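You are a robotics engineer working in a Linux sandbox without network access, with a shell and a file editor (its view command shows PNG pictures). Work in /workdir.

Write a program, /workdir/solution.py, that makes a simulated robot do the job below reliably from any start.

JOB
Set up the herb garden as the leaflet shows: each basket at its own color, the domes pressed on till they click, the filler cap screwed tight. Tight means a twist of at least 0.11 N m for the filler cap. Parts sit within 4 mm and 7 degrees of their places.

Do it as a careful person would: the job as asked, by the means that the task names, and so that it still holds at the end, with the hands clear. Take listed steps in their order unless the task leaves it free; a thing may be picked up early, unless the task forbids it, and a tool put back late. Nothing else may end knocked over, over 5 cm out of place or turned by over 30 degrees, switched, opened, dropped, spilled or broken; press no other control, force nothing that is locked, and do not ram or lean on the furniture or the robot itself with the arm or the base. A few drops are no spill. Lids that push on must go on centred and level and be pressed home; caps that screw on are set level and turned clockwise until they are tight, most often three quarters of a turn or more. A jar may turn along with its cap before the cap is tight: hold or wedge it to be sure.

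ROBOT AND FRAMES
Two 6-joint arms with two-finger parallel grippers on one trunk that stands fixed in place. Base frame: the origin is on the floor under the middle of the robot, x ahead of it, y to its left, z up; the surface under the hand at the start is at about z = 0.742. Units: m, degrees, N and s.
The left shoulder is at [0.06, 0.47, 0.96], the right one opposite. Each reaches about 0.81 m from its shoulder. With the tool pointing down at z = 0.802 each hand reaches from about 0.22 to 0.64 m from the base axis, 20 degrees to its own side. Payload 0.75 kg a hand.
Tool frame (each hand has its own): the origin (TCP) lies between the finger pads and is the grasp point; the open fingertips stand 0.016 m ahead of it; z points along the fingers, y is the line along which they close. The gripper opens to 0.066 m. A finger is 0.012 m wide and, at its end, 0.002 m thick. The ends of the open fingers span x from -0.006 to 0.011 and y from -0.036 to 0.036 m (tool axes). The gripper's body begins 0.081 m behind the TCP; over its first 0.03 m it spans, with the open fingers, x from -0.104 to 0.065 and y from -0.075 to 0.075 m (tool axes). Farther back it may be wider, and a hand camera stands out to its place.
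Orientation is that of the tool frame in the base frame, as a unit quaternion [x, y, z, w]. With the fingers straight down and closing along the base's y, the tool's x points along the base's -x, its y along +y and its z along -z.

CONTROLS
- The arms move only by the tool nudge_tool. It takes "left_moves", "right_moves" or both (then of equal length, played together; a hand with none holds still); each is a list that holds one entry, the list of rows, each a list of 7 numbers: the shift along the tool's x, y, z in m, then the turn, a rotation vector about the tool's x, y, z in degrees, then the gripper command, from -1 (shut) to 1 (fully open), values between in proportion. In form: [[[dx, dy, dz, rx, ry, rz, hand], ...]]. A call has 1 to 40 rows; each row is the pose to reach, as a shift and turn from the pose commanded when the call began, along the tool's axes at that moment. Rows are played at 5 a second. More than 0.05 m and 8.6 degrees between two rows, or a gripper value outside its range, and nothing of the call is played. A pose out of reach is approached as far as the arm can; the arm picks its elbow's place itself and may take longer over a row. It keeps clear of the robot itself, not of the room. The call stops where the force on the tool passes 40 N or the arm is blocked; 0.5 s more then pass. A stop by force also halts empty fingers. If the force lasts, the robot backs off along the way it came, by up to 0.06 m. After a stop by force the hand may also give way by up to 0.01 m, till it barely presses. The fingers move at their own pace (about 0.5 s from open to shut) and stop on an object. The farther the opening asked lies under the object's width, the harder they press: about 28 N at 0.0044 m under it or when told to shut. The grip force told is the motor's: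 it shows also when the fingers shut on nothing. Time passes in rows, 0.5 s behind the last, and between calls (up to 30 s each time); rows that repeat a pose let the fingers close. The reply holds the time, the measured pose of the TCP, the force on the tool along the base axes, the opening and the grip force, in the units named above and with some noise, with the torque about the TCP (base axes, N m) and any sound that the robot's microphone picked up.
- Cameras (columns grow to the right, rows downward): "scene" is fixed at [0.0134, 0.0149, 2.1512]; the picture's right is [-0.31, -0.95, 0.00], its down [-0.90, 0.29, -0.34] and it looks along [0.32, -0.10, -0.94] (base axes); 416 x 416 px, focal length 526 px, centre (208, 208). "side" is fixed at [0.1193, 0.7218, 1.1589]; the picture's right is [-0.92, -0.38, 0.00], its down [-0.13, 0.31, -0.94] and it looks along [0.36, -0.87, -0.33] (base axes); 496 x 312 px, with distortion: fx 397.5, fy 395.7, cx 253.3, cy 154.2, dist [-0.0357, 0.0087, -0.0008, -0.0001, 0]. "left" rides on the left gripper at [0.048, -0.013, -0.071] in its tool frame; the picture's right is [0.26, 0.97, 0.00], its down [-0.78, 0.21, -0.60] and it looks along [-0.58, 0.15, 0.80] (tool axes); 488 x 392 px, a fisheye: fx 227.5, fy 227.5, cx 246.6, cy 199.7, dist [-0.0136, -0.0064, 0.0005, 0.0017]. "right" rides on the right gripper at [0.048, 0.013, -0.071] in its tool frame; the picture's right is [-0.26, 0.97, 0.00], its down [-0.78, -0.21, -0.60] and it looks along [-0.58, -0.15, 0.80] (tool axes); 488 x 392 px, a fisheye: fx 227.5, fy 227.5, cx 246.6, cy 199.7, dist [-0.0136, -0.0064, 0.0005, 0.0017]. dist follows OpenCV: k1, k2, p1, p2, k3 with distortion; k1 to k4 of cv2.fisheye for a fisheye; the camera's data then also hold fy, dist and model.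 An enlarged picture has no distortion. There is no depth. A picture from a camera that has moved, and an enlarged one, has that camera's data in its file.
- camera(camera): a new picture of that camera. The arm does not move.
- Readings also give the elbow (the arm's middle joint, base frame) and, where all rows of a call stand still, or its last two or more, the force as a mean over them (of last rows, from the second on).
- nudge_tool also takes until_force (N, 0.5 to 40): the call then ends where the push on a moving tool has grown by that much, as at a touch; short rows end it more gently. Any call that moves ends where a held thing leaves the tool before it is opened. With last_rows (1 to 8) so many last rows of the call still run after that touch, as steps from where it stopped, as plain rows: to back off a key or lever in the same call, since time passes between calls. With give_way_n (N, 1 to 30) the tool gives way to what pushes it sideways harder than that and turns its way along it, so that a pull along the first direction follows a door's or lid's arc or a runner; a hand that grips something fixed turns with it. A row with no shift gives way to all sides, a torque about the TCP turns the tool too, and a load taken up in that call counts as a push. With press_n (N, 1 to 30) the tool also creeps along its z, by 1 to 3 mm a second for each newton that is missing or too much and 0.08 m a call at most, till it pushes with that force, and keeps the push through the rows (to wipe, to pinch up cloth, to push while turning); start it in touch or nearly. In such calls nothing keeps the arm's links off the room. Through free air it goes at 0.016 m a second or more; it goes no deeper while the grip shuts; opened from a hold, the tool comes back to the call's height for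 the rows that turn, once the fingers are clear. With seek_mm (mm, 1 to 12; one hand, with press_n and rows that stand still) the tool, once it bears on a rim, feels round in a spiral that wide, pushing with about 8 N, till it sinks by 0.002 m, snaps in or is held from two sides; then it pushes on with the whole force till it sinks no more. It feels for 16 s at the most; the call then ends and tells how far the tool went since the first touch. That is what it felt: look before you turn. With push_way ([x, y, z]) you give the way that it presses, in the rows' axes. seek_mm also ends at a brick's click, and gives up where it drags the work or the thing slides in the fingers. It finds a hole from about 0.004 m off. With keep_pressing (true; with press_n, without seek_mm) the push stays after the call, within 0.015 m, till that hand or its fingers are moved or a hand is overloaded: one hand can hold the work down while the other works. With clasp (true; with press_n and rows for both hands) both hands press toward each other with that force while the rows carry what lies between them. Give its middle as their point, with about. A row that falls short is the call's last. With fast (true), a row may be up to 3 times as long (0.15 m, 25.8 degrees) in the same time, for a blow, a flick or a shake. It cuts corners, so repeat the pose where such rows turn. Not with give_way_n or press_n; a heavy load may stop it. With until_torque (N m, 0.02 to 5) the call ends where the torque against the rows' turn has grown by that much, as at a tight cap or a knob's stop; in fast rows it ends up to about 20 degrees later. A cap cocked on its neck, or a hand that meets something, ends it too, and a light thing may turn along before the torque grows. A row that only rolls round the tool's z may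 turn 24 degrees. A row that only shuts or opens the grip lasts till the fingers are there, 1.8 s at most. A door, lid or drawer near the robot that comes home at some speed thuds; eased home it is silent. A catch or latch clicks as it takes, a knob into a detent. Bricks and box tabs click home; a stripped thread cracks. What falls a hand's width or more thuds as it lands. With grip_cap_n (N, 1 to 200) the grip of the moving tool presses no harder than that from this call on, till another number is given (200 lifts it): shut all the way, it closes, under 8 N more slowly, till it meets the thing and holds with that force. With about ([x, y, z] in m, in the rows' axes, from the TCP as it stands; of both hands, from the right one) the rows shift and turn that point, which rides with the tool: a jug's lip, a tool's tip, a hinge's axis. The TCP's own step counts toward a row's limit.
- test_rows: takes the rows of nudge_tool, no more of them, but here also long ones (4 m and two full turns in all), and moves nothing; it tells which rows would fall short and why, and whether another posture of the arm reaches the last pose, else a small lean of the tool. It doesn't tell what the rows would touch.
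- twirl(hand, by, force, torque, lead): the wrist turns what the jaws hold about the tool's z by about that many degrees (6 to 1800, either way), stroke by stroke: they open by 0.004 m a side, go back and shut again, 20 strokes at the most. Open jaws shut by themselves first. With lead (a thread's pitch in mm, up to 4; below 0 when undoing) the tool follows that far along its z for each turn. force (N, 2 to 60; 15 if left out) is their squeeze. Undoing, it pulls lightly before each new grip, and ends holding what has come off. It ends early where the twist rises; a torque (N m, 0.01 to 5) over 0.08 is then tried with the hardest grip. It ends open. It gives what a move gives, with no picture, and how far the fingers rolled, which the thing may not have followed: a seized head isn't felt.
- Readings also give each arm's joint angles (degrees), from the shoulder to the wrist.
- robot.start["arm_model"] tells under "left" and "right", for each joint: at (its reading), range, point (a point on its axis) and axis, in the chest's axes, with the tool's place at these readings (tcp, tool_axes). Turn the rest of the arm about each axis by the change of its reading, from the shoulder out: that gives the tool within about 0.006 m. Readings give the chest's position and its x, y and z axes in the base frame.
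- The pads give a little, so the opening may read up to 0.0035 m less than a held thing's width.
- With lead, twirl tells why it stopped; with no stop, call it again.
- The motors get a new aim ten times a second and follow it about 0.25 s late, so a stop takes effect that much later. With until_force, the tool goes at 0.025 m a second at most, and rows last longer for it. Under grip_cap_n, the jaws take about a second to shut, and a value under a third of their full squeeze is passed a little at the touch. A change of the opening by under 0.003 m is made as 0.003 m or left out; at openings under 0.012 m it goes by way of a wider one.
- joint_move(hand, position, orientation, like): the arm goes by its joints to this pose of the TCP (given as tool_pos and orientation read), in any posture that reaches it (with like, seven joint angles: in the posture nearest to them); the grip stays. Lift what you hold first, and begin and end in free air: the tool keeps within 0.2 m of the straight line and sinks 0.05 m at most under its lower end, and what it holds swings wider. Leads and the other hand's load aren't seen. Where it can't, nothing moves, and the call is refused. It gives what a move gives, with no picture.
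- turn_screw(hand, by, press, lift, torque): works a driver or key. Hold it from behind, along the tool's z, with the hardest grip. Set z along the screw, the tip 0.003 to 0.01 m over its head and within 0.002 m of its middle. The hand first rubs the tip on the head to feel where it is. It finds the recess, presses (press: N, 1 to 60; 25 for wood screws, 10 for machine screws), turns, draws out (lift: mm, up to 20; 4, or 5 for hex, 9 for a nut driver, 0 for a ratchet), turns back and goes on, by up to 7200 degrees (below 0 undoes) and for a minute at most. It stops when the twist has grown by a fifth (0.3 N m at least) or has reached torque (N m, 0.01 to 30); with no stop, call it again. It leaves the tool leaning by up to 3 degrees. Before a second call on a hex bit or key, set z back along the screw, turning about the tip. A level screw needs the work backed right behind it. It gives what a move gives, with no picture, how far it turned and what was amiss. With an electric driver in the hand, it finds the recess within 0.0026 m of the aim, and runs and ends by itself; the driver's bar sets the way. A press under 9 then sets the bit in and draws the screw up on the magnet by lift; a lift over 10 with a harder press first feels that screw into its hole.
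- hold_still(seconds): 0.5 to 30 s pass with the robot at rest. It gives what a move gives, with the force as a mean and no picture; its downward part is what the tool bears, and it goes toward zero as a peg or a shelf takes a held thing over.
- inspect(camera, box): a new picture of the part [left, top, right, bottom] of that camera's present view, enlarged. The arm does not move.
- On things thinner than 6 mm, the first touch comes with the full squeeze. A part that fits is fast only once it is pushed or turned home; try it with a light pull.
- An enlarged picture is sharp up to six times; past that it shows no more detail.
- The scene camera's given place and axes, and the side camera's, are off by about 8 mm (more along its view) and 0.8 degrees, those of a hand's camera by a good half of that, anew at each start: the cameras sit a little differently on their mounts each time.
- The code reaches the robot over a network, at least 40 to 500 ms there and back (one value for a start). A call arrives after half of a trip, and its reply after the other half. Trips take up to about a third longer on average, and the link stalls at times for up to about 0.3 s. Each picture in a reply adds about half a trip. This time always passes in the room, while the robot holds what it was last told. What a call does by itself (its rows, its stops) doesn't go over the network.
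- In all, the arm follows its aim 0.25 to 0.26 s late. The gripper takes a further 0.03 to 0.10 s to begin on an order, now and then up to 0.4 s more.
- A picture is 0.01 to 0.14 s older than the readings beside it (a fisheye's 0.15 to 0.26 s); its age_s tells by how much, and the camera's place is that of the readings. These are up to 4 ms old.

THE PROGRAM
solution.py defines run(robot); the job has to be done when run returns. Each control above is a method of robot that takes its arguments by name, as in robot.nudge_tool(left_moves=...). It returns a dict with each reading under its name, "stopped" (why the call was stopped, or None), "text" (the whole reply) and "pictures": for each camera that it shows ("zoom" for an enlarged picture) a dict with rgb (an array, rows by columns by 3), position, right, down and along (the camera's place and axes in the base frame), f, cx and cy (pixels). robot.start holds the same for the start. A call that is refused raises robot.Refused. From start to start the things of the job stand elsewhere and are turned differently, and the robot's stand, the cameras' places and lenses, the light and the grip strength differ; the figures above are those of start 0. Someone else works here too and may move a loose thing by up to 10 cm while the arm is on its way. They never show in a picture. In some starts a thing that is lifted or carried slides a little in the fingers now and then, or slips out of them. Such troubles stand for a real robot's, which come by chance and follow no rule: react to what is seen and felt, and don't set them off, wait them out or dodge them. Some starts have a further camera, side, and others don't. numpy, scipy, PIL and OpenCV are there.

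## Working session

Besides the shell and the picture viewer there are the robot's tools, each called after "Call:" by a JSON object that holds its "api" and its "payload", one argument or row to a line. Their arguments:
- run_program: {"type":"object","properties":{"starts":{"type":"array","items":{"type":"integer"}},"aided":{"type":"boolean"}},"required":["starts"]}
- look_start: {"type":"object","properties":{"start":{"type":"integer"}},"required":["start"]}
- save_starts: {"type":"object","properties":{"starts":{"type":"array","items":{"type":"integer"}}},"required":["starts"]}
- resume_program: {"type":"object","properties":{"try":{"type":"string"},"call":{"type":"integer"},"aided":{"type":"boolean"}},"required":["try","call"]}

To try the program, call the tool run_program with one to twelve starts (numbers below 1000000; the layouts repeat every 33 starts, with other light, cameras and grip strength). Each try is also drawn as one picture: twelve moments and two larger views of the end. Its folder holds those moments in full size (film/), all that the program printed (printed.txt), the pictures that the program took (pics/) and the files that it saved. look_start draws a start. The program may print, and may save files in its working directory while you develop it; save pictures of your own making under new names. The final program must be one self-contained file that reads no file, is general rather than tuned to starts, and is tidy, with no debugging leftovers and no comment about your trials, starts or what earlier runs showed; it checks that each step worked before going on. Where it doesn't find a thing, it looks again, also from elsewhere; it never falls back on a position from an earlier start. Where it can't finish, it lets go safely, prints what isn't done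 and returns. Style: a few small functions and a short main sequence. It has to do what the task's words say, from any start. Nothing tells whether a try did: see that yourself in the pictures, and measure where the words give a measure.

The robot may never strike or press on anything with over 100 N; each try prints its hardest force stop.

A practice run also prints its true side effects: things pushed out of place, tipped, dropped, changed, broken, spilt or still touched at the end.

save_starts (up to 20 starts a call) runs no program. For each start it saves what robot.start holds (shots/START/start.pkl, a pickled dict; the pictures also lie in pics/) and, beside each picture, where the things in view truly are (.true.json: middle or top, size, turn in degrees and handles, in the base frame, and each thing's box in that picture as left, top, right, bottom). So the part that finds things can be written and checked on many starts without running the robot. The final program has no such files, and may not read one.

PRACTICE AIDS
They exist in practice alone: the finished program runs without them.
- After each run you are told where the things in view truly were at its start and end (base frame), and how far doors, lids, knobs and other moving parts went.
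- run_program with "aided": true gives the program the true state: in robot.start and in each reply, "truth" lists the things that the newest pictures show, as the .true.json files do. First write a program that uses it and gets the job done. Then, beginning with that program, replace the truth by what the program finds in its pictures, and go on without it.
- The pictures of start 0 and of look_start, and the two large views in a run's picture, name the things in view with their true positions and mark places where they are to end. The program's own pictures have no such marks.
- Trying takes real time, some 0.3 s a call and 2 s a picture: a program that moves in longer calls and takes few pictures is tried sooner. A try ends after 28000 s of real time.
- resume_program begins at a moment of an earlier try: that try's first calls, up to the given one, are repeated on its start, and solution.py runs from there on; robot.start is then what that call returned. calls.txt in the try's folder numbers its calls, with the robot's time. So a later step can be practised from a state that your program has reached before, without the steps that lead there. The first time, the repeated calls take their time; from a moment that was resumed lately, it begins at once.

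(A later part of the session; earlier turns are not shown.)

View /workdir/v/a.png

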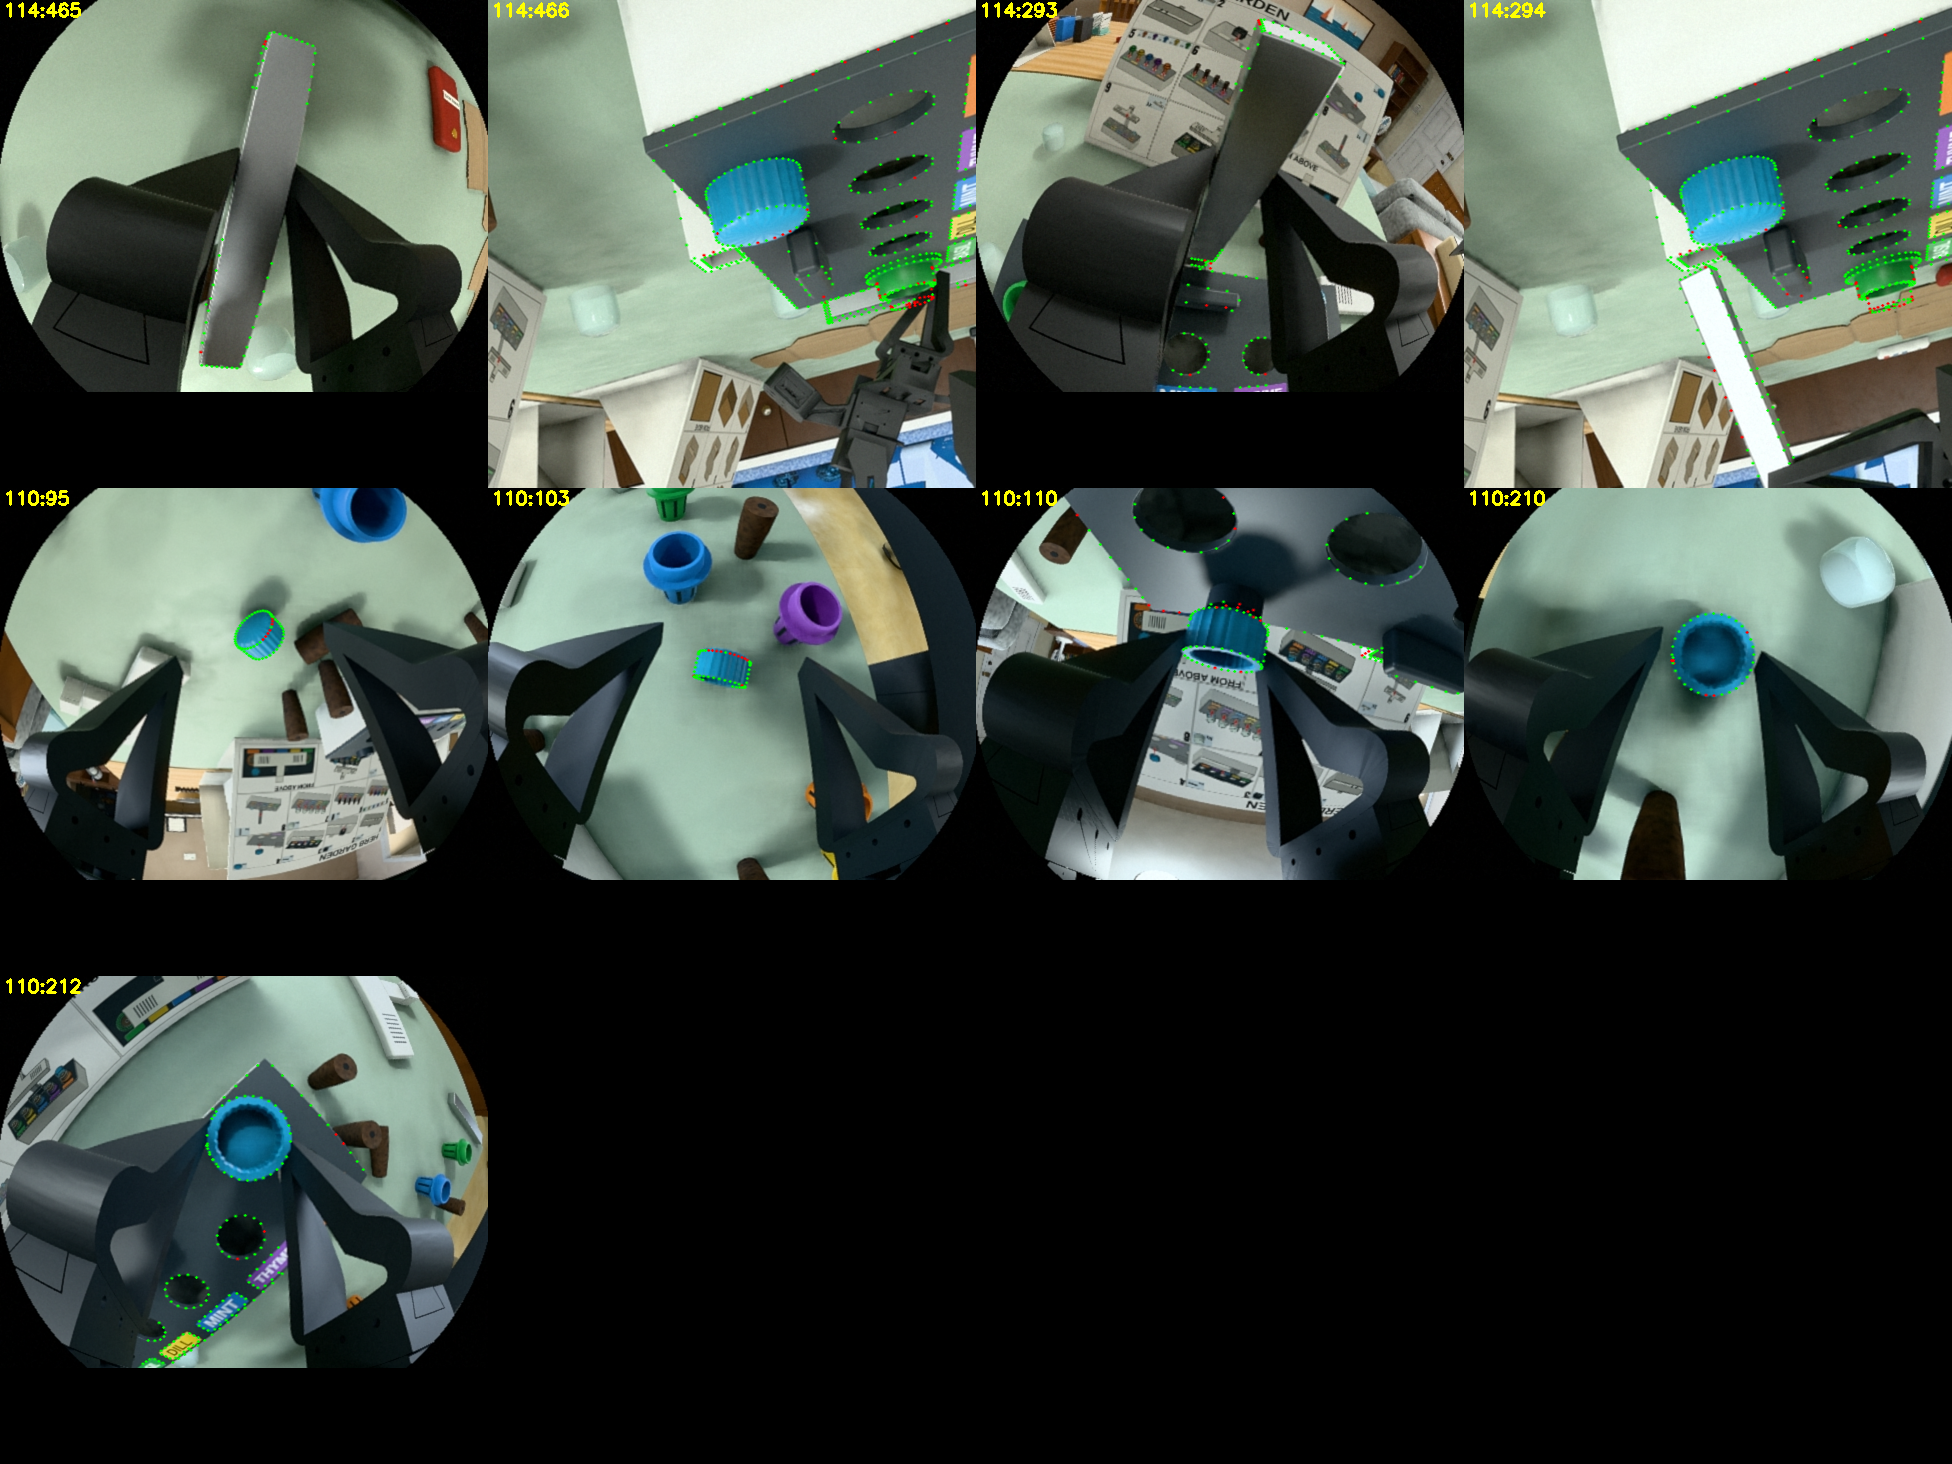

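```bash
cd /workdir && wc -l src/*.py && cat src/i_arm.py
```

```text
    57 src/a_kin.py
   146 src/b_shape.py
   102 src/c_view.py
   116 src/d_fit.py
    85 src/dev.py
   223 src/e_parts.py
    55 src/f_chain.py
   188 src/g_belief.py
   124 src/h_map.py
   155 src/i_arm.py
   167 src/j_bench.py
   150 src/k_plan.py
   130 src/l_look.py
   292 src/m_handle.py
    85 src/n_finish.py
    84 src/y_main.py
  2159 total


# ---------------------------------------------------------------- moving an arm

PLAY, SPAN, FULL_SPAN = spread(0.35, 0.1), 0.588, 0.603
STIFFNESS = np.array([150, 265, 227, 80, 80, 30])
# A joint rests behind its command by so many degrees: in any case, for each N m of weight,
# for the way that it last turned, and for that way and each N m. The spreads of these follow.
LAG = np.radians([(0, 0, 0.17, 0), (-0.16, -0.12, 0.2, 0.085), (0, -0.09, 0.42, 0), (0, -0.5, 0.15, 0),
                  (0, -0.24, 0.2, 0), (0, 0, 0.2, 0)])
LAG_SPREAD = np.radians([(0.03, 0, 0.06, 0), (0.1, 0.02, 0.1, 0.02), (0.1, 0.02, 0.12, 0), (0.05, 0.1, 0.06, 0),
                         (0.05, 0.1, 0.06, 0), (0.05, 0, 0.06, 0)])


class Arm:
    def __init__(self, link, name, belief):
        self.link, self.name, self.side = link, name, 1 if name == 'left' else -1
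        self.foot = pose((0.06, 0.47 * self.side, 0.96))
        self.home = pose((0.21, 0.58 * self.side, 1.08), Z * 0.6 * self.side) @ pose(turn=Y * np.pi)
        self.shoulder = Frame(belief, None, self.foot, spread(1, (0.1, 0.1, 0)))
        self.joints = Joints(belief, self.shoulder)
        self.tool = Frame(belief, self.joints, pose(), PLAY)
        self.command, self.opening, self.squeeze, self.load, self.hold, self.gaze = None, OPEN, 200, None, None, None
        self.read(link.start)
        self.mount = inv(self.foot @ chain(self.joints.read)[6]) @ View(link.start['pictures'][name], None).given
        self.camera = Camera(link, name, belief, self.tool, self.mount, spread((3, 3.5, 7), 0.25))
        self.lag, self.lag_cov = LAG.T.flatten(), np.diag(LAG_SPREAD.T.flatten() ** 2)

    def read(self, reply):
        turn = Rotation.from_quat(reply[self.name + '_orientation']).as_matrix()
        self.note(pose(reply[self.name + '_tool_pos'], turn))
        self.width, self.angles = reply[self.name + '_grip_width'], reply[self.name + '_joint angles']
        self.push, self.torque = reply[self.name + '_wrist_force'][2], -turn[:, 2] @ reply[self.name + '_torque']

    def note(self, T):
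        """Takes in the tool's pose as the motors tell it."""
        q = joints_for(inv(self.foot) @ T)
        keep = np.exp(-np.linalg.norm(q - self.joints.read) ** 2 / 0.5)
        self.tool.put(self.joints, moved(pose(), keep * twist(self.tool.local)), PLAY, keep)
        self.joints.read = q
        self.joints.shift(0)

    @property
    def holding(self):
        return self.load is not None and self.width > 6 * MM

    def holds(self):
        """The grip as it is now, which is preferred, and as it was meant."""
        return [Grip(inv(self.load.local), self.hold.width, -10), self.hold]

    def shoot(self):
        view = self.camera.shoot()
        self.note(view.given @ inv(self.mount))
        self.camera.fingers = finger_shape(round(self.width / MM))
        return view

    def aim(self, T):
        """The joint readings at which the tool truly is at the pose T."""
        return joints_for(inv(self.shoulder.T @ self.joints.origin) @ T @ inv(self.tool.local)) - self.joints.zero

    def reached(self, q):
        return self.shoulder.T @ self.joints.origin @ chain(q + self.joints.zero)[6] @ self.tool.local

    def lifted(self, T, height, span):
        """The pose T lifted, and drawn in till the wrist is within the span from the shoulder."""
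        wrist = apply(raised(T, height), -HAND * Z) - self.shoulder.T[:3, 3] - self.joints.origin[:3, 3]
        excess = np.hypot(*wrist[:2]) - np.sqrt(max(span ** 2 - wrist[2] ** 2, 0.01))
        return pose(np.r_[-unit(wrist[:2]) * max(excess, 0), height]) @ T

    def ascent(self, T, height, span=SPAN, plumb=0):
        """Joint readings along the way up from the pose T, as far as the arm can go. An outstretched arm draws in,
        but not before the height plumb."""
        poses = [self.lifted(T, h, np.clip(FULL_SPAN - (h - plumb) / 3, SPAN, FULL_SPAN))
                 for h in np.linspace(0, height, int(height / 0.015) + 2)]
        path = self.aim(np.array(poses + [self.lifted(T, height, span)] * (span < SPAN)))
        if not within_limits(path[0]):
            raise Trouble('it is out of reach')
        return path[np.logical_and.accumulate(within_limits(path))]

    def above(self, T, height):
        return self.reached(self.ascent(T, height)[-1])

    def reset(self):
        """Makes the commanded pose known, which all rows are reckoned from."""
        T = self.foot @ chain(self.ascent(self.tool.T, 0.015)[-1])[6]
        self.read(self.link.call('joint_move', hand=self.name, position=T[:3, 3].tolist(), like=list(self.angles),
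                                 orientation=Rotation.from_matrix(T[:3, :3]).as_quat().tolist()))
        self.command = joints_for(inv(self.foot) @ T)

    def play(self, commands):
        """Sends joint commands as rows."""
        self.gaze = None
        for first in range(0, len(commands), 40):
            start, batch = inv(chain(self.command)[6]), commands[first:first + 40]
            rows = [[*twist(start @ chain(q)[6]) / (1, 1, 1, DEG, DEG, DEG), 2 * self.opening / OPEN - 1] for q in batch]
            reply = self.link.call('nudge_tool', grip_cap_n=self.squeeze, **{self.name + '_moves': [np.array(rows).tolist()]})
            self.read(reply)
            self.command = self.joints.read if reply['stopped'] else batch[-1]
            if reply['stopped']:
                raise Trouble(reply['stopped'])

    def follow(self, path, pace, push=None):
        """Moves along joint readings, leading each joint by its lag. A move that may touch something
        is given a push: the force in N with which it bears down."""
        if not within_limits(path).all():
            raise Trouble('it is out of reach')
        commands, last = [self.command], self.joints.read
        lift = (self.load.kind.weight if self.load else 0) - (push or 0)
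        for q in path:
            frames, way = chain(q), np.tanh((q - last) * len(path) / (0.05 * DEG))
            load = weight(frames)
            terms = np.hstack([np.diag(term) for term in (np.ones(6), load, way, way * np.abs(load))])
            lead = terms @ self.lag + lift * jacobian(frames)[2] / STIFFNESS
            commands += [last + lead, q + lead]
            last = q
        self.play(timed(np.array(commands), pace))
        if push is None:
            if np.linalg.norm((self.tool.T - self.reached(last))[:3, 3]) > 0.015:
                raise Trouble('something is in the way')
            self.learn(terms, np.abs(way) > 0.7, last - self.joints.read, np.linalg.norm(last - commands[0]))

    def learn(self, terms, driven, miss, stride):
        """Improves the lags from where a move through free air has ended."""
        back = np.linalg.pinv(jacobian(chain(self.joints.read)), 0.01)
        scatter = back @ spread((0.6, 0.6, 1), 0.12) @ back.T + (0.06 * DEG) ** 2 * np.eye(6)
        self.lag_cov[:6, :6] += min(0.05 + stride, 0.6) * scatter
        H = terms[driven]
        gain = self.lag_cov @ H.T @ np.linalg.inv(H @ self.lag_cov @ H.T + scatter[driven][:, driven])
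        self.lag += gain @ np.clip(miss[driven], -DEG, DEG)
        self.lag_cov -= gain @ H @ self.lag_cov

    def line(self, goal, push=None):
        step = twist(inv(self.tool.T) @ goal)
        count = int(max(np.linalg.norm(step[:3]) / 0.012, np.linalg.norm(step[3:]) / 0.1)) + 1
        self.follow(self.aim(np.array([moved(self.tool.T, step * (k + 1) / count) for k in range(count)])), 0.5, push)

    def rise(self, height, plumb=0):
        path = self.ascent(self.tool.T, plumb + height, plumb=plumb)
        self.follow(path[len(path) > 1:], 0.5, push=0)

    def grip(self, opening, squeeze=200):
        self.opening, self.squeeze = min(opening, OPEN), squeeze
        self.play([self.command] * 3)


def timed(path, pace):
    """Rows along a path of joint commands that start and end gently and keep to the limits of a row."""
    poses = [chain(q)[6] for q in path]
    steps = np.array([twist(inv(a) @ b) for a, b in zip(poses, poses[1:])])
    lengths = np.max([np.linalg.norm(steps[:, :3], axis=1) / 0.042, np.linalg.norm(steps[:, 3:], axis=1) / (8 * DEG),
                      np.abs(np.diff(path, axis=0)).max(1) / (12 * DEG)], 0)
    count = int(lengths.sum() / pace) + 3
    speeds = np.minimum(np.minimum(np.arange(count) + 1, count - np.arange(count)) / 3, 1)
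    marks = np.r_[np.cumsum(speeds) / speeds.sum(), 1] * lengths.sum()
    return np.column_stack([np.interp(marks, np.r_[0, np.cumsum(lengths)], joint) for joint in path.T])
```

```bash
cd /workdir && cat src/m_handle.py src/y_main.py
```

```text
# ---------------------------------------------------------------- taking and placing

class Seat:
    """Where a part belongs: a place on a holder, give or take some mm. The part is let go so far above it,
    and maybe fastened."""

    def __init__(self, holder, place, within=3.5, above=0, fasten=None):
        self.holder, self.local, self.fasten = holder, pose(np.array(place) * MM), fasten
        self.within, self.above = within * MM, above * MM

    @property
    def T(self):
        return self.holder.T @ self.local

    def holds(self, part):
        T = max(inv(self.T) @ part.T @ part.kind.alike, key=np.trace)
        gap = apply(T, part.kind.middle) - part.kind.middle
        angle = np.linalg.norm(rotvec(T)[:2 if part.kind.round else 3])
        return (part.parent is self.holder and max(np.hypot(*gap[:2]), angle * 33 * MM) < self.within
                and gap[2] < self.within - MM + min(self.above, 2 * MM))

    def settle(self, part):
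        """Takes it that the part lies level in its seat, within its play."""
        sideways = part.kind.play / MM / 1.5
        info = np.linalg.inv(spread((sideways, sideways, 0.5), (0.2, 0.2, 1e3 if part.kind.round else 2)))
        step = twist(max(inv(part.T) @ self.T @ part.kind.alike, key=np.trace))
        part.belief.update(part.slope_in(self.holder), info, info @ step)


def misfit(part, T):
    """How far the part's feet are beside and above their places at the pose T."""
    gaps = apply(part.T, part.kind.feet) - apply(T, part.kind.feet)
    return np.hypot(*gaps.T[:2]).max(), gaps[:, 2].max()


def reach_for(bench, arm, part, hold, width):
    """Brings the open fingers to both sides of a part."""
    def miss():
        return np.abs(apply(inv(arm.tool.T) @ part.T @ hold, TIP) - TIP).max()
    call_up(bench, arm)
    arm.opening = min(width + 3 * SPARE, OPEN)
    travel(bench, arm, arm.above(part.T @ hold, 0.05))
    if not look(bench, arm, part):
        part.missed.append(part.T)
        raise Trouble('it is not where it was')
    arm.opening = min(width + SPARE, OPEN)
    arm.line(raised(part.T @ hold, 0.025))
    for allowed in (1.8, 1.8, 2.5, 3.5):
        arm.line(part.T @ hold, push=0)
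        if not look(bench, arm, part) or miss() > 11 * MM:
            break
        if miss() < allowed * MM:
            return
    raise Trouble('it is not between the fingers')


def take(bench, arm, part, grip, hold):
    part.slide(1.5, 1)
    part.tried.append(grip)
    reach_for(bench, arm, part, hold, grip.width)
    arm.grip(0, part.kind.squeeze)
    if abs(arm.width - grip.width) > 7 * MM:
        raise Trouble('the fingers did not close on it')
    arm.load, arm.hold = part, grip
    part.attach(arm.tool, 1.5, 3)
    if overhang(part):
        arm.line(pose((overhang(part), 0, 4 * MM)) @ arm.tool.T, push=0)
    arm.rise(0.04)
    watch(bench, arm)


def watch(bench, arm):
    """Looks at the garden and at the part in the hand, which may have slid; returns what is seen."""
    if not arm.holding:
        raise Trouble('it slipped out of the hand')
    arm.load.loosen(arm.load.jolt() / 50)
    bench.tank.slide(0.3, 0.1)
    seen, helper = look(bench, arm, arm.load, *garden(bench)), bench.other(arm)
    if helper.gaze:
        seen += seen_in(bench, helper.camera.zoom(*helper.gaze), garden(bench) + [arm.load])
    return set(seen)


def can_hold(bench, arm, poses, spare=0):
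    """Whether the hand can have its load at these poses, however that has turned in the fingers, with so many
    degrees and mm to spare."""
    part, tools = arm.load, poses @ inv(arm.load.local)
    turn = min(np.linalg.norm(rotvec(T)) for T in part.local @ part.kind.alike @ arm.hold.T)
    return (turn < 35 * DEG and within_limits(arm.aim(tools), spare * DEG).all()
            and bench.hand_room(tools, arm.width, bench.things(part)).min() > (spare - 6) * MM)


def lower(bench, arm, poses, push=None):
    """Takes the held part through these poses and tells how far it ends from the last one."""
    if not can_hold(bench, arm, poses):
        raise Trouble('it has shifted too far in the fingers')
    for T in poses @ inv(arm.load.local):
        arm.line(T, push)
    if arm.load not in watch(bench, arm) and arm.load not in watch(bench, arm):
        raise Trouble('it does not show in the hand')
    return misfit(arm.load, poses[-1])


def bring(bench, arm, seat):
    """Carries the part over its seat, turned the way that suits the arm best."""
    part = arm.load
    costs = options(bench, part, seat.T, part.kind.depth + 0.01, [arm.hold])[1][bench.arms.index(arm), 0]
    nominal = inv(part.kind.alike[costs.argmin()] @ arm.hold.T)
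    part.attach(arm.tool, 1, 1.5, arm.tool.T @ max(part.local @ part.kind.alike, key=lambda T: (T * nominal).sum()))
    travel(bench, arm, arm.above(seat.T @ inv(part.local), part.kind.depth + 0.025))
    if not watch(bench, arm) > {part} or part.kind.play < MM:
        call_helper(bench, arm, seat)
        if not watch(bench, arm) > {part}:
            raise Trouble('it or its place does not show')


def call_helper(bench, arm, seat):
    kind, helper = arm.load.kind, bench.other(arm)
    if not helper.gaze:
        look_on(bench, helper, apply(seat.T, kind.feet.mean(0) + (kind.depth + 0.01) * Z), 0.1)


def swoop(kind, way):
    """Poses from the seat by which a part comes in, leaning, along a way: its low edge catches and guides it."""
    foot, tilt = kind.feet.mean(0), cross(Z, way * kind.lean)
    marks = ((-2.5, 8, 1), (-2.5, 1.2, 1), (3, 0, 1), (3, -3, 0.5)) if tilt.any() else ((0, 4, 0),)
    return np.array([pose(foot + along * MM * way + max(kind.depth + height * MM, -MM) * Z, share * tilt) @ pose(-foot)
                     for along, height, share in marks + ((0, -6, 0),)])


def ways_in(bench, arm, seat):
    """The swoops that the arm can make, the easy ones first, and the way straight down, over and over."""
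    kind = arm.load.kind
    out = unit(apply(inv(seat.T), arm.foot[:3, 3]) * (-1, -1, 0))
    swoops = [swoop(kind, apply(T, out if kind.round else -np.sign(out))) for T in turns(4)]
    swoops.sort(key=lambda poses: np.floor(strain(arm, seat.T @ poses @ inv(arm.load.local)).max() / 3))
    while True:
        yield from (poses for poses in swoops if can_hold(bench, arm, seat.T @ poses, 2))
        yield swoop(kind, 0 * X)


def enter(bench, arm, seat):
    """Lines the part up just over its seat and tries whether it goes in: from each side, in the end also round about."""
    kind = arm.load.kind
    for k, poses in zip(range(14), ways_in(bench, arm, seat)):
        poses = pose(0.2 * kind.play * max(k - 4, 0) * rot(2.4 * k * Z) @ X) @ poses
        for _ in range(3):
            if lower(bench, arm, seat.T @ poses[:1])[0] < kind.play:
                break
        if lower(bench, arm, seat.T @ poses[1:], 0)[1] < 2.7 * MM:
            return
        arm.rise(7 * MM)
        call_helper(bench, arm, seat)
    raise Trouble('it does not go in')


def drop_height(bench, arm, seat):
    """How far above its seat the part is let go: higher than planned, if the fingertips come too near the holder."""
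    heights, holder = seat.above * np.linspace(1, 2.2, 12), (seat.holder.kind.shape, seat.holder.T)
    tools = np.array([raised(seat.T, height) for height in heights]) @ inv(arm.load.local)
    return min(heights[bench.hand_room(tools, arm.width + SPARE, [holder]) > 5 * MM], default=heights[-1])


def sink(bench, arm, seat):
    """Lowers the part home, pushing harder where it sticks; returns how far it has still to drop."""
    for push in (0, 1, 2, 3, 5, 8, 12, None):
        above, fall = misfit(arm.load, seat.T)[1], drop_height(bench, arm, seat)
        if above < fall + 2 * MM:
            return fall
        if push is None:
            raise Trouble('it does not go down')
        lower(bench, arm, raised(seat.T, max(above - 25 * arm.load.kind.play, fall))[None], push)


def release(bench, arm, holder, fall=0):
    """Lets go, draws the hand back and tells whether the part is seen where it was put."""
    arm.grip(arm.width + SPARE)
    if arm.width < min(arm.hold.width, arm.opening - 3 * MM):
        arm.grip(0, arm.load.kind.squeeze)
        raise Trouble('the fingers have no room to open')
    part, arm.load = arm.load, None
    part.attach(holder, (1.5, 1.5, 3), 3, raised(part.T, -fall))
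    arm.rise(0.04)
    return part in look(bench, arm, *garden(bench), part)


def lay(bench, arm, T):
    """Brings the held part down to the pose T on the table."""
    part = arm.load
    tools, costs = options(bench, part, T, 0.03, arm.holds())
    tool = tools[cheapest(costs[bench.arms.index(arm)])]
    travel(bench, arm, arm.above(tool, 0.03))
    watch(bench, arm)
    arm.line(raised(tool, apply(T, part.kind.middle)[2] - apply(tool @ part.local, part.kind.middle)[2] - MM), push=0)


def set_down(bench, arm, T):
    lay(bench, arm, T)
    release(bench, arm, bench.table)


def move(bench, part, seat):
    """Brings a part to its seat, or first to another place on the table where one grip will not do."""
    arm, grip, hold, stopover = plan(bench, part, seat.T)
    take(bench, arm, part, grip, hold)
    if stopover is not None:
        return set_down(bench, arm, stopover)
    bring(bench, arm, seat)
    enter(bench, arm, seat)
    fall = sink(bench, arm, seat)
    if not (release(bench, arm, seat.holder, fall) and seat.holds(part)):
        raise Trouble('it does not show in its place')


def hemmed_in(bench, part):
    """Whether a part will be much harder to reach once the garden before it has grown."""
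    grown = [(Shape(box(-150, 150, -55, 55, 0, 100)), bench.tank.T)]
    now, later = (options(bench, part, part.T, 0.03, obstacles=things)[1].min() for things in ([], grown))
    return later > max(now + 3, 12)


def fetch(bench, part):
    """Moves a part to a free place on the table."""
    tools, costs = options(bench, part, part.T, 0.03)
    a, g, k = cheapest(costs)
    take(bench, bench.arms[a], part, part.grips[g], inv(part.T) @ tools[g, k])
    set_down(bench, bench.arms[a], free_place(bench, bench.arms[a]))
    return True


def free_hands(bench):
    """Puts down what the hands still hold and lifts them clear."""
    for arm in bench.arms:
        if arm.load and not arm.holding:
            arm.load.lose()
            arm.load = None
        if not arm.load and arm.opening == 0:
            arm.grip(arm.width + SPARE)
        if not parked(arm):
            arm.rise(0.03, plumb=arm.load.kind.depth if arm.load else 0)
            arm.reset()
        if arm.load:
            set_down(bench, arm, free_place(bench, arm))


def find_again(bench, part, seat=None):
    """Looks for a part in its seat and on the table."""
    if seat and part.parent is seat.holder and shows(bench, part):
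        return
    lifted = part.parent is not bench.table
    part.lose()
    find_garden(bench)
    bench.find(bench.overview(), [part])
    if part.located and part.toppled:
        part.lose()  # which end is which shows only from near
    elif seat and lifted and not part.located:
        part.attach(seat.holder, (1.5, 1.5, 3), 3, seat.T)
        if not shows(bench, part):
            part.forget()
    sweep(bench, [part])


def too_far(bench, part):
    out = part.middle - nearest_arm(bench, part.middle).foot[:3, 3]
    return np.hypot(*out[:2]) > 0.65 and np.isinf(options(bench, part, part.T, 0.03)[1].min())


def swing(bench, arm, part):
    """The first and the last pose of the post, as this arm holds it out and sweeps the part toward the other arm."""
    out, hub = part.middle - arm.foot[:3, 3], (*arm.foot[:2, 3], bench.table.T[2, 3] + 6 * MM)
    held = pose((np.hypot(*out[:2]) - 0.05) * X, Z * np.pi / 2) @ POST.rests[0]
    return [pose(hub, Z * (np.arctan2(out[1], out[0]) + arm.side * angle * DEG)) @ held for angle in (3.5, -4)]


def rake(bench, part):
    """Brings a part nearer that no hand can reach, by means of the post."""
    if not shows(bench, part):
        part.missed.append(part.T)
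        raise Trouble('it is not where it was')
    find_again(bench, bench.post)
    first, last = min((swing(bench, arm, part) for arm in bench.arms),
                      key=lambda poses: sum(options(bench, bench.post, T, 0.05)[1].min() for T in poses))
    arm, grip, hold, stopover = plan(bench, bench.post, first)
    take(bench, arm, bench.post, grip, hold)
    if stopover is not None:
        return set_down(bench, arm, stopover)
    lay(bench, arm, first)
    arm.line(last @ inv(first) @ arm.tool.T, push=0)
    free_hands(bench)
    find_again(bench, part)


# ---------------------------------------------------------------- the job

def left_to_right(parts):
    return sorted(parts, key=lambda part: -part.T[1, 3])


def steps(bench):
    """Each part with its seat, in the leaflet's order."""
    yield bench.pump, Seat(bench.tank, (*CRADLE, FLOOR))
    on_tank = bench.deck, Seat(bench.tank, (0, 0, RIM - LIP))
    yield on_tank
    yield bench.cap, Seat(bench.deck, (*NECK, NECK_TOP - 3), fasten=screw)
    yield on_tank  # the screwing may have shifted it
    for colour, hole in zip(label_colours(bench), HOLES):
        yield bench.baskets[colour], Seat(bench.deck, (*hole, DECK_TOP - FLANGE))
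    baskets = left_to_right(bench.baskets.values())
    for sponge, basket in zip(left_to_right(bench.sponges), baskets):
        yield sponge, Seat(basket, (0, 0, 3), above=9)
    for dome, basket in zip(left_to_right(bench.domes), baskets):
        yield dome, Seat(basket, (0, 0, 39), above=2, fasten=press)
    yield bench.post, Seat(bench.tank, (*SOCKET, SOCKET_FLOOR + 80), within=5)
    yield bench.lamp, Seat(bench.post, (0, -LAMP_SOCKET[1], 80 - LAMP.depth / MM), within=8)


def install(bench, part, seat):
    if part.parent is bench.table and part not in (bench.post, bench.lamp) and too_far(bench, part):
        rake(bench, part)
    elif not seat.holds(part):
        move(bench, part, seat)
    if not seat.holds(part):
        return False
    if seat.fasten:
        seat.fasten(bench, part, seat)
    elif not seat.above:
        seat.settle(part)
    return True


def attempt(work, bench, part, *seat):
    """Repeats a piece of work till it is done. After a trouble it frees the hands and finds the part again."""
    bench.link.clicks, troubled = 0, False
    for _ in range(12):
        try:
            if troubled:
                free_hands(bench)
                find_again(bench, part, *seat)
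                troubled = False
            if work(bench, part, *seat):
                return
        except MISHAPS as trouble:
            print(f'{part.name}: {trouble}')
            troubled = True
    raise Trouble(f'the {part.name} could not be fitted')


def withdraw(bench):
    """Takes the hands away. What they cannot put down is let go in the end."""
    for count in range(4):
        try:
            free_hands(bench)
            return call_up(bench, None)
        except MISHAPS as trouble:
            print(f'withdrawing: {trouble}')
        for arm in bench.arms:
            arm.load = None if count else arm.load


def run(robot):
    bench = Bench(robot)
    done = {bench.leaflet, bench.tank}
    try:
        look_around(bench)
        for part in bench.known(*done, bench.pump, bench.deck):
            if hemmed_in(bench, part):
                attempt(fetch, bench, part)
        for part, seat in steps(bench):
            done.discard(part)
            attempt(install, bench, part, seat)
            done.add(part)
    except MISHAPS as trouble:
        print(f'Stopped, as {trouble}. Not done:', ', '.join(part.name for part in bench.parts if part not in done))
    withdraw(bench)
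```

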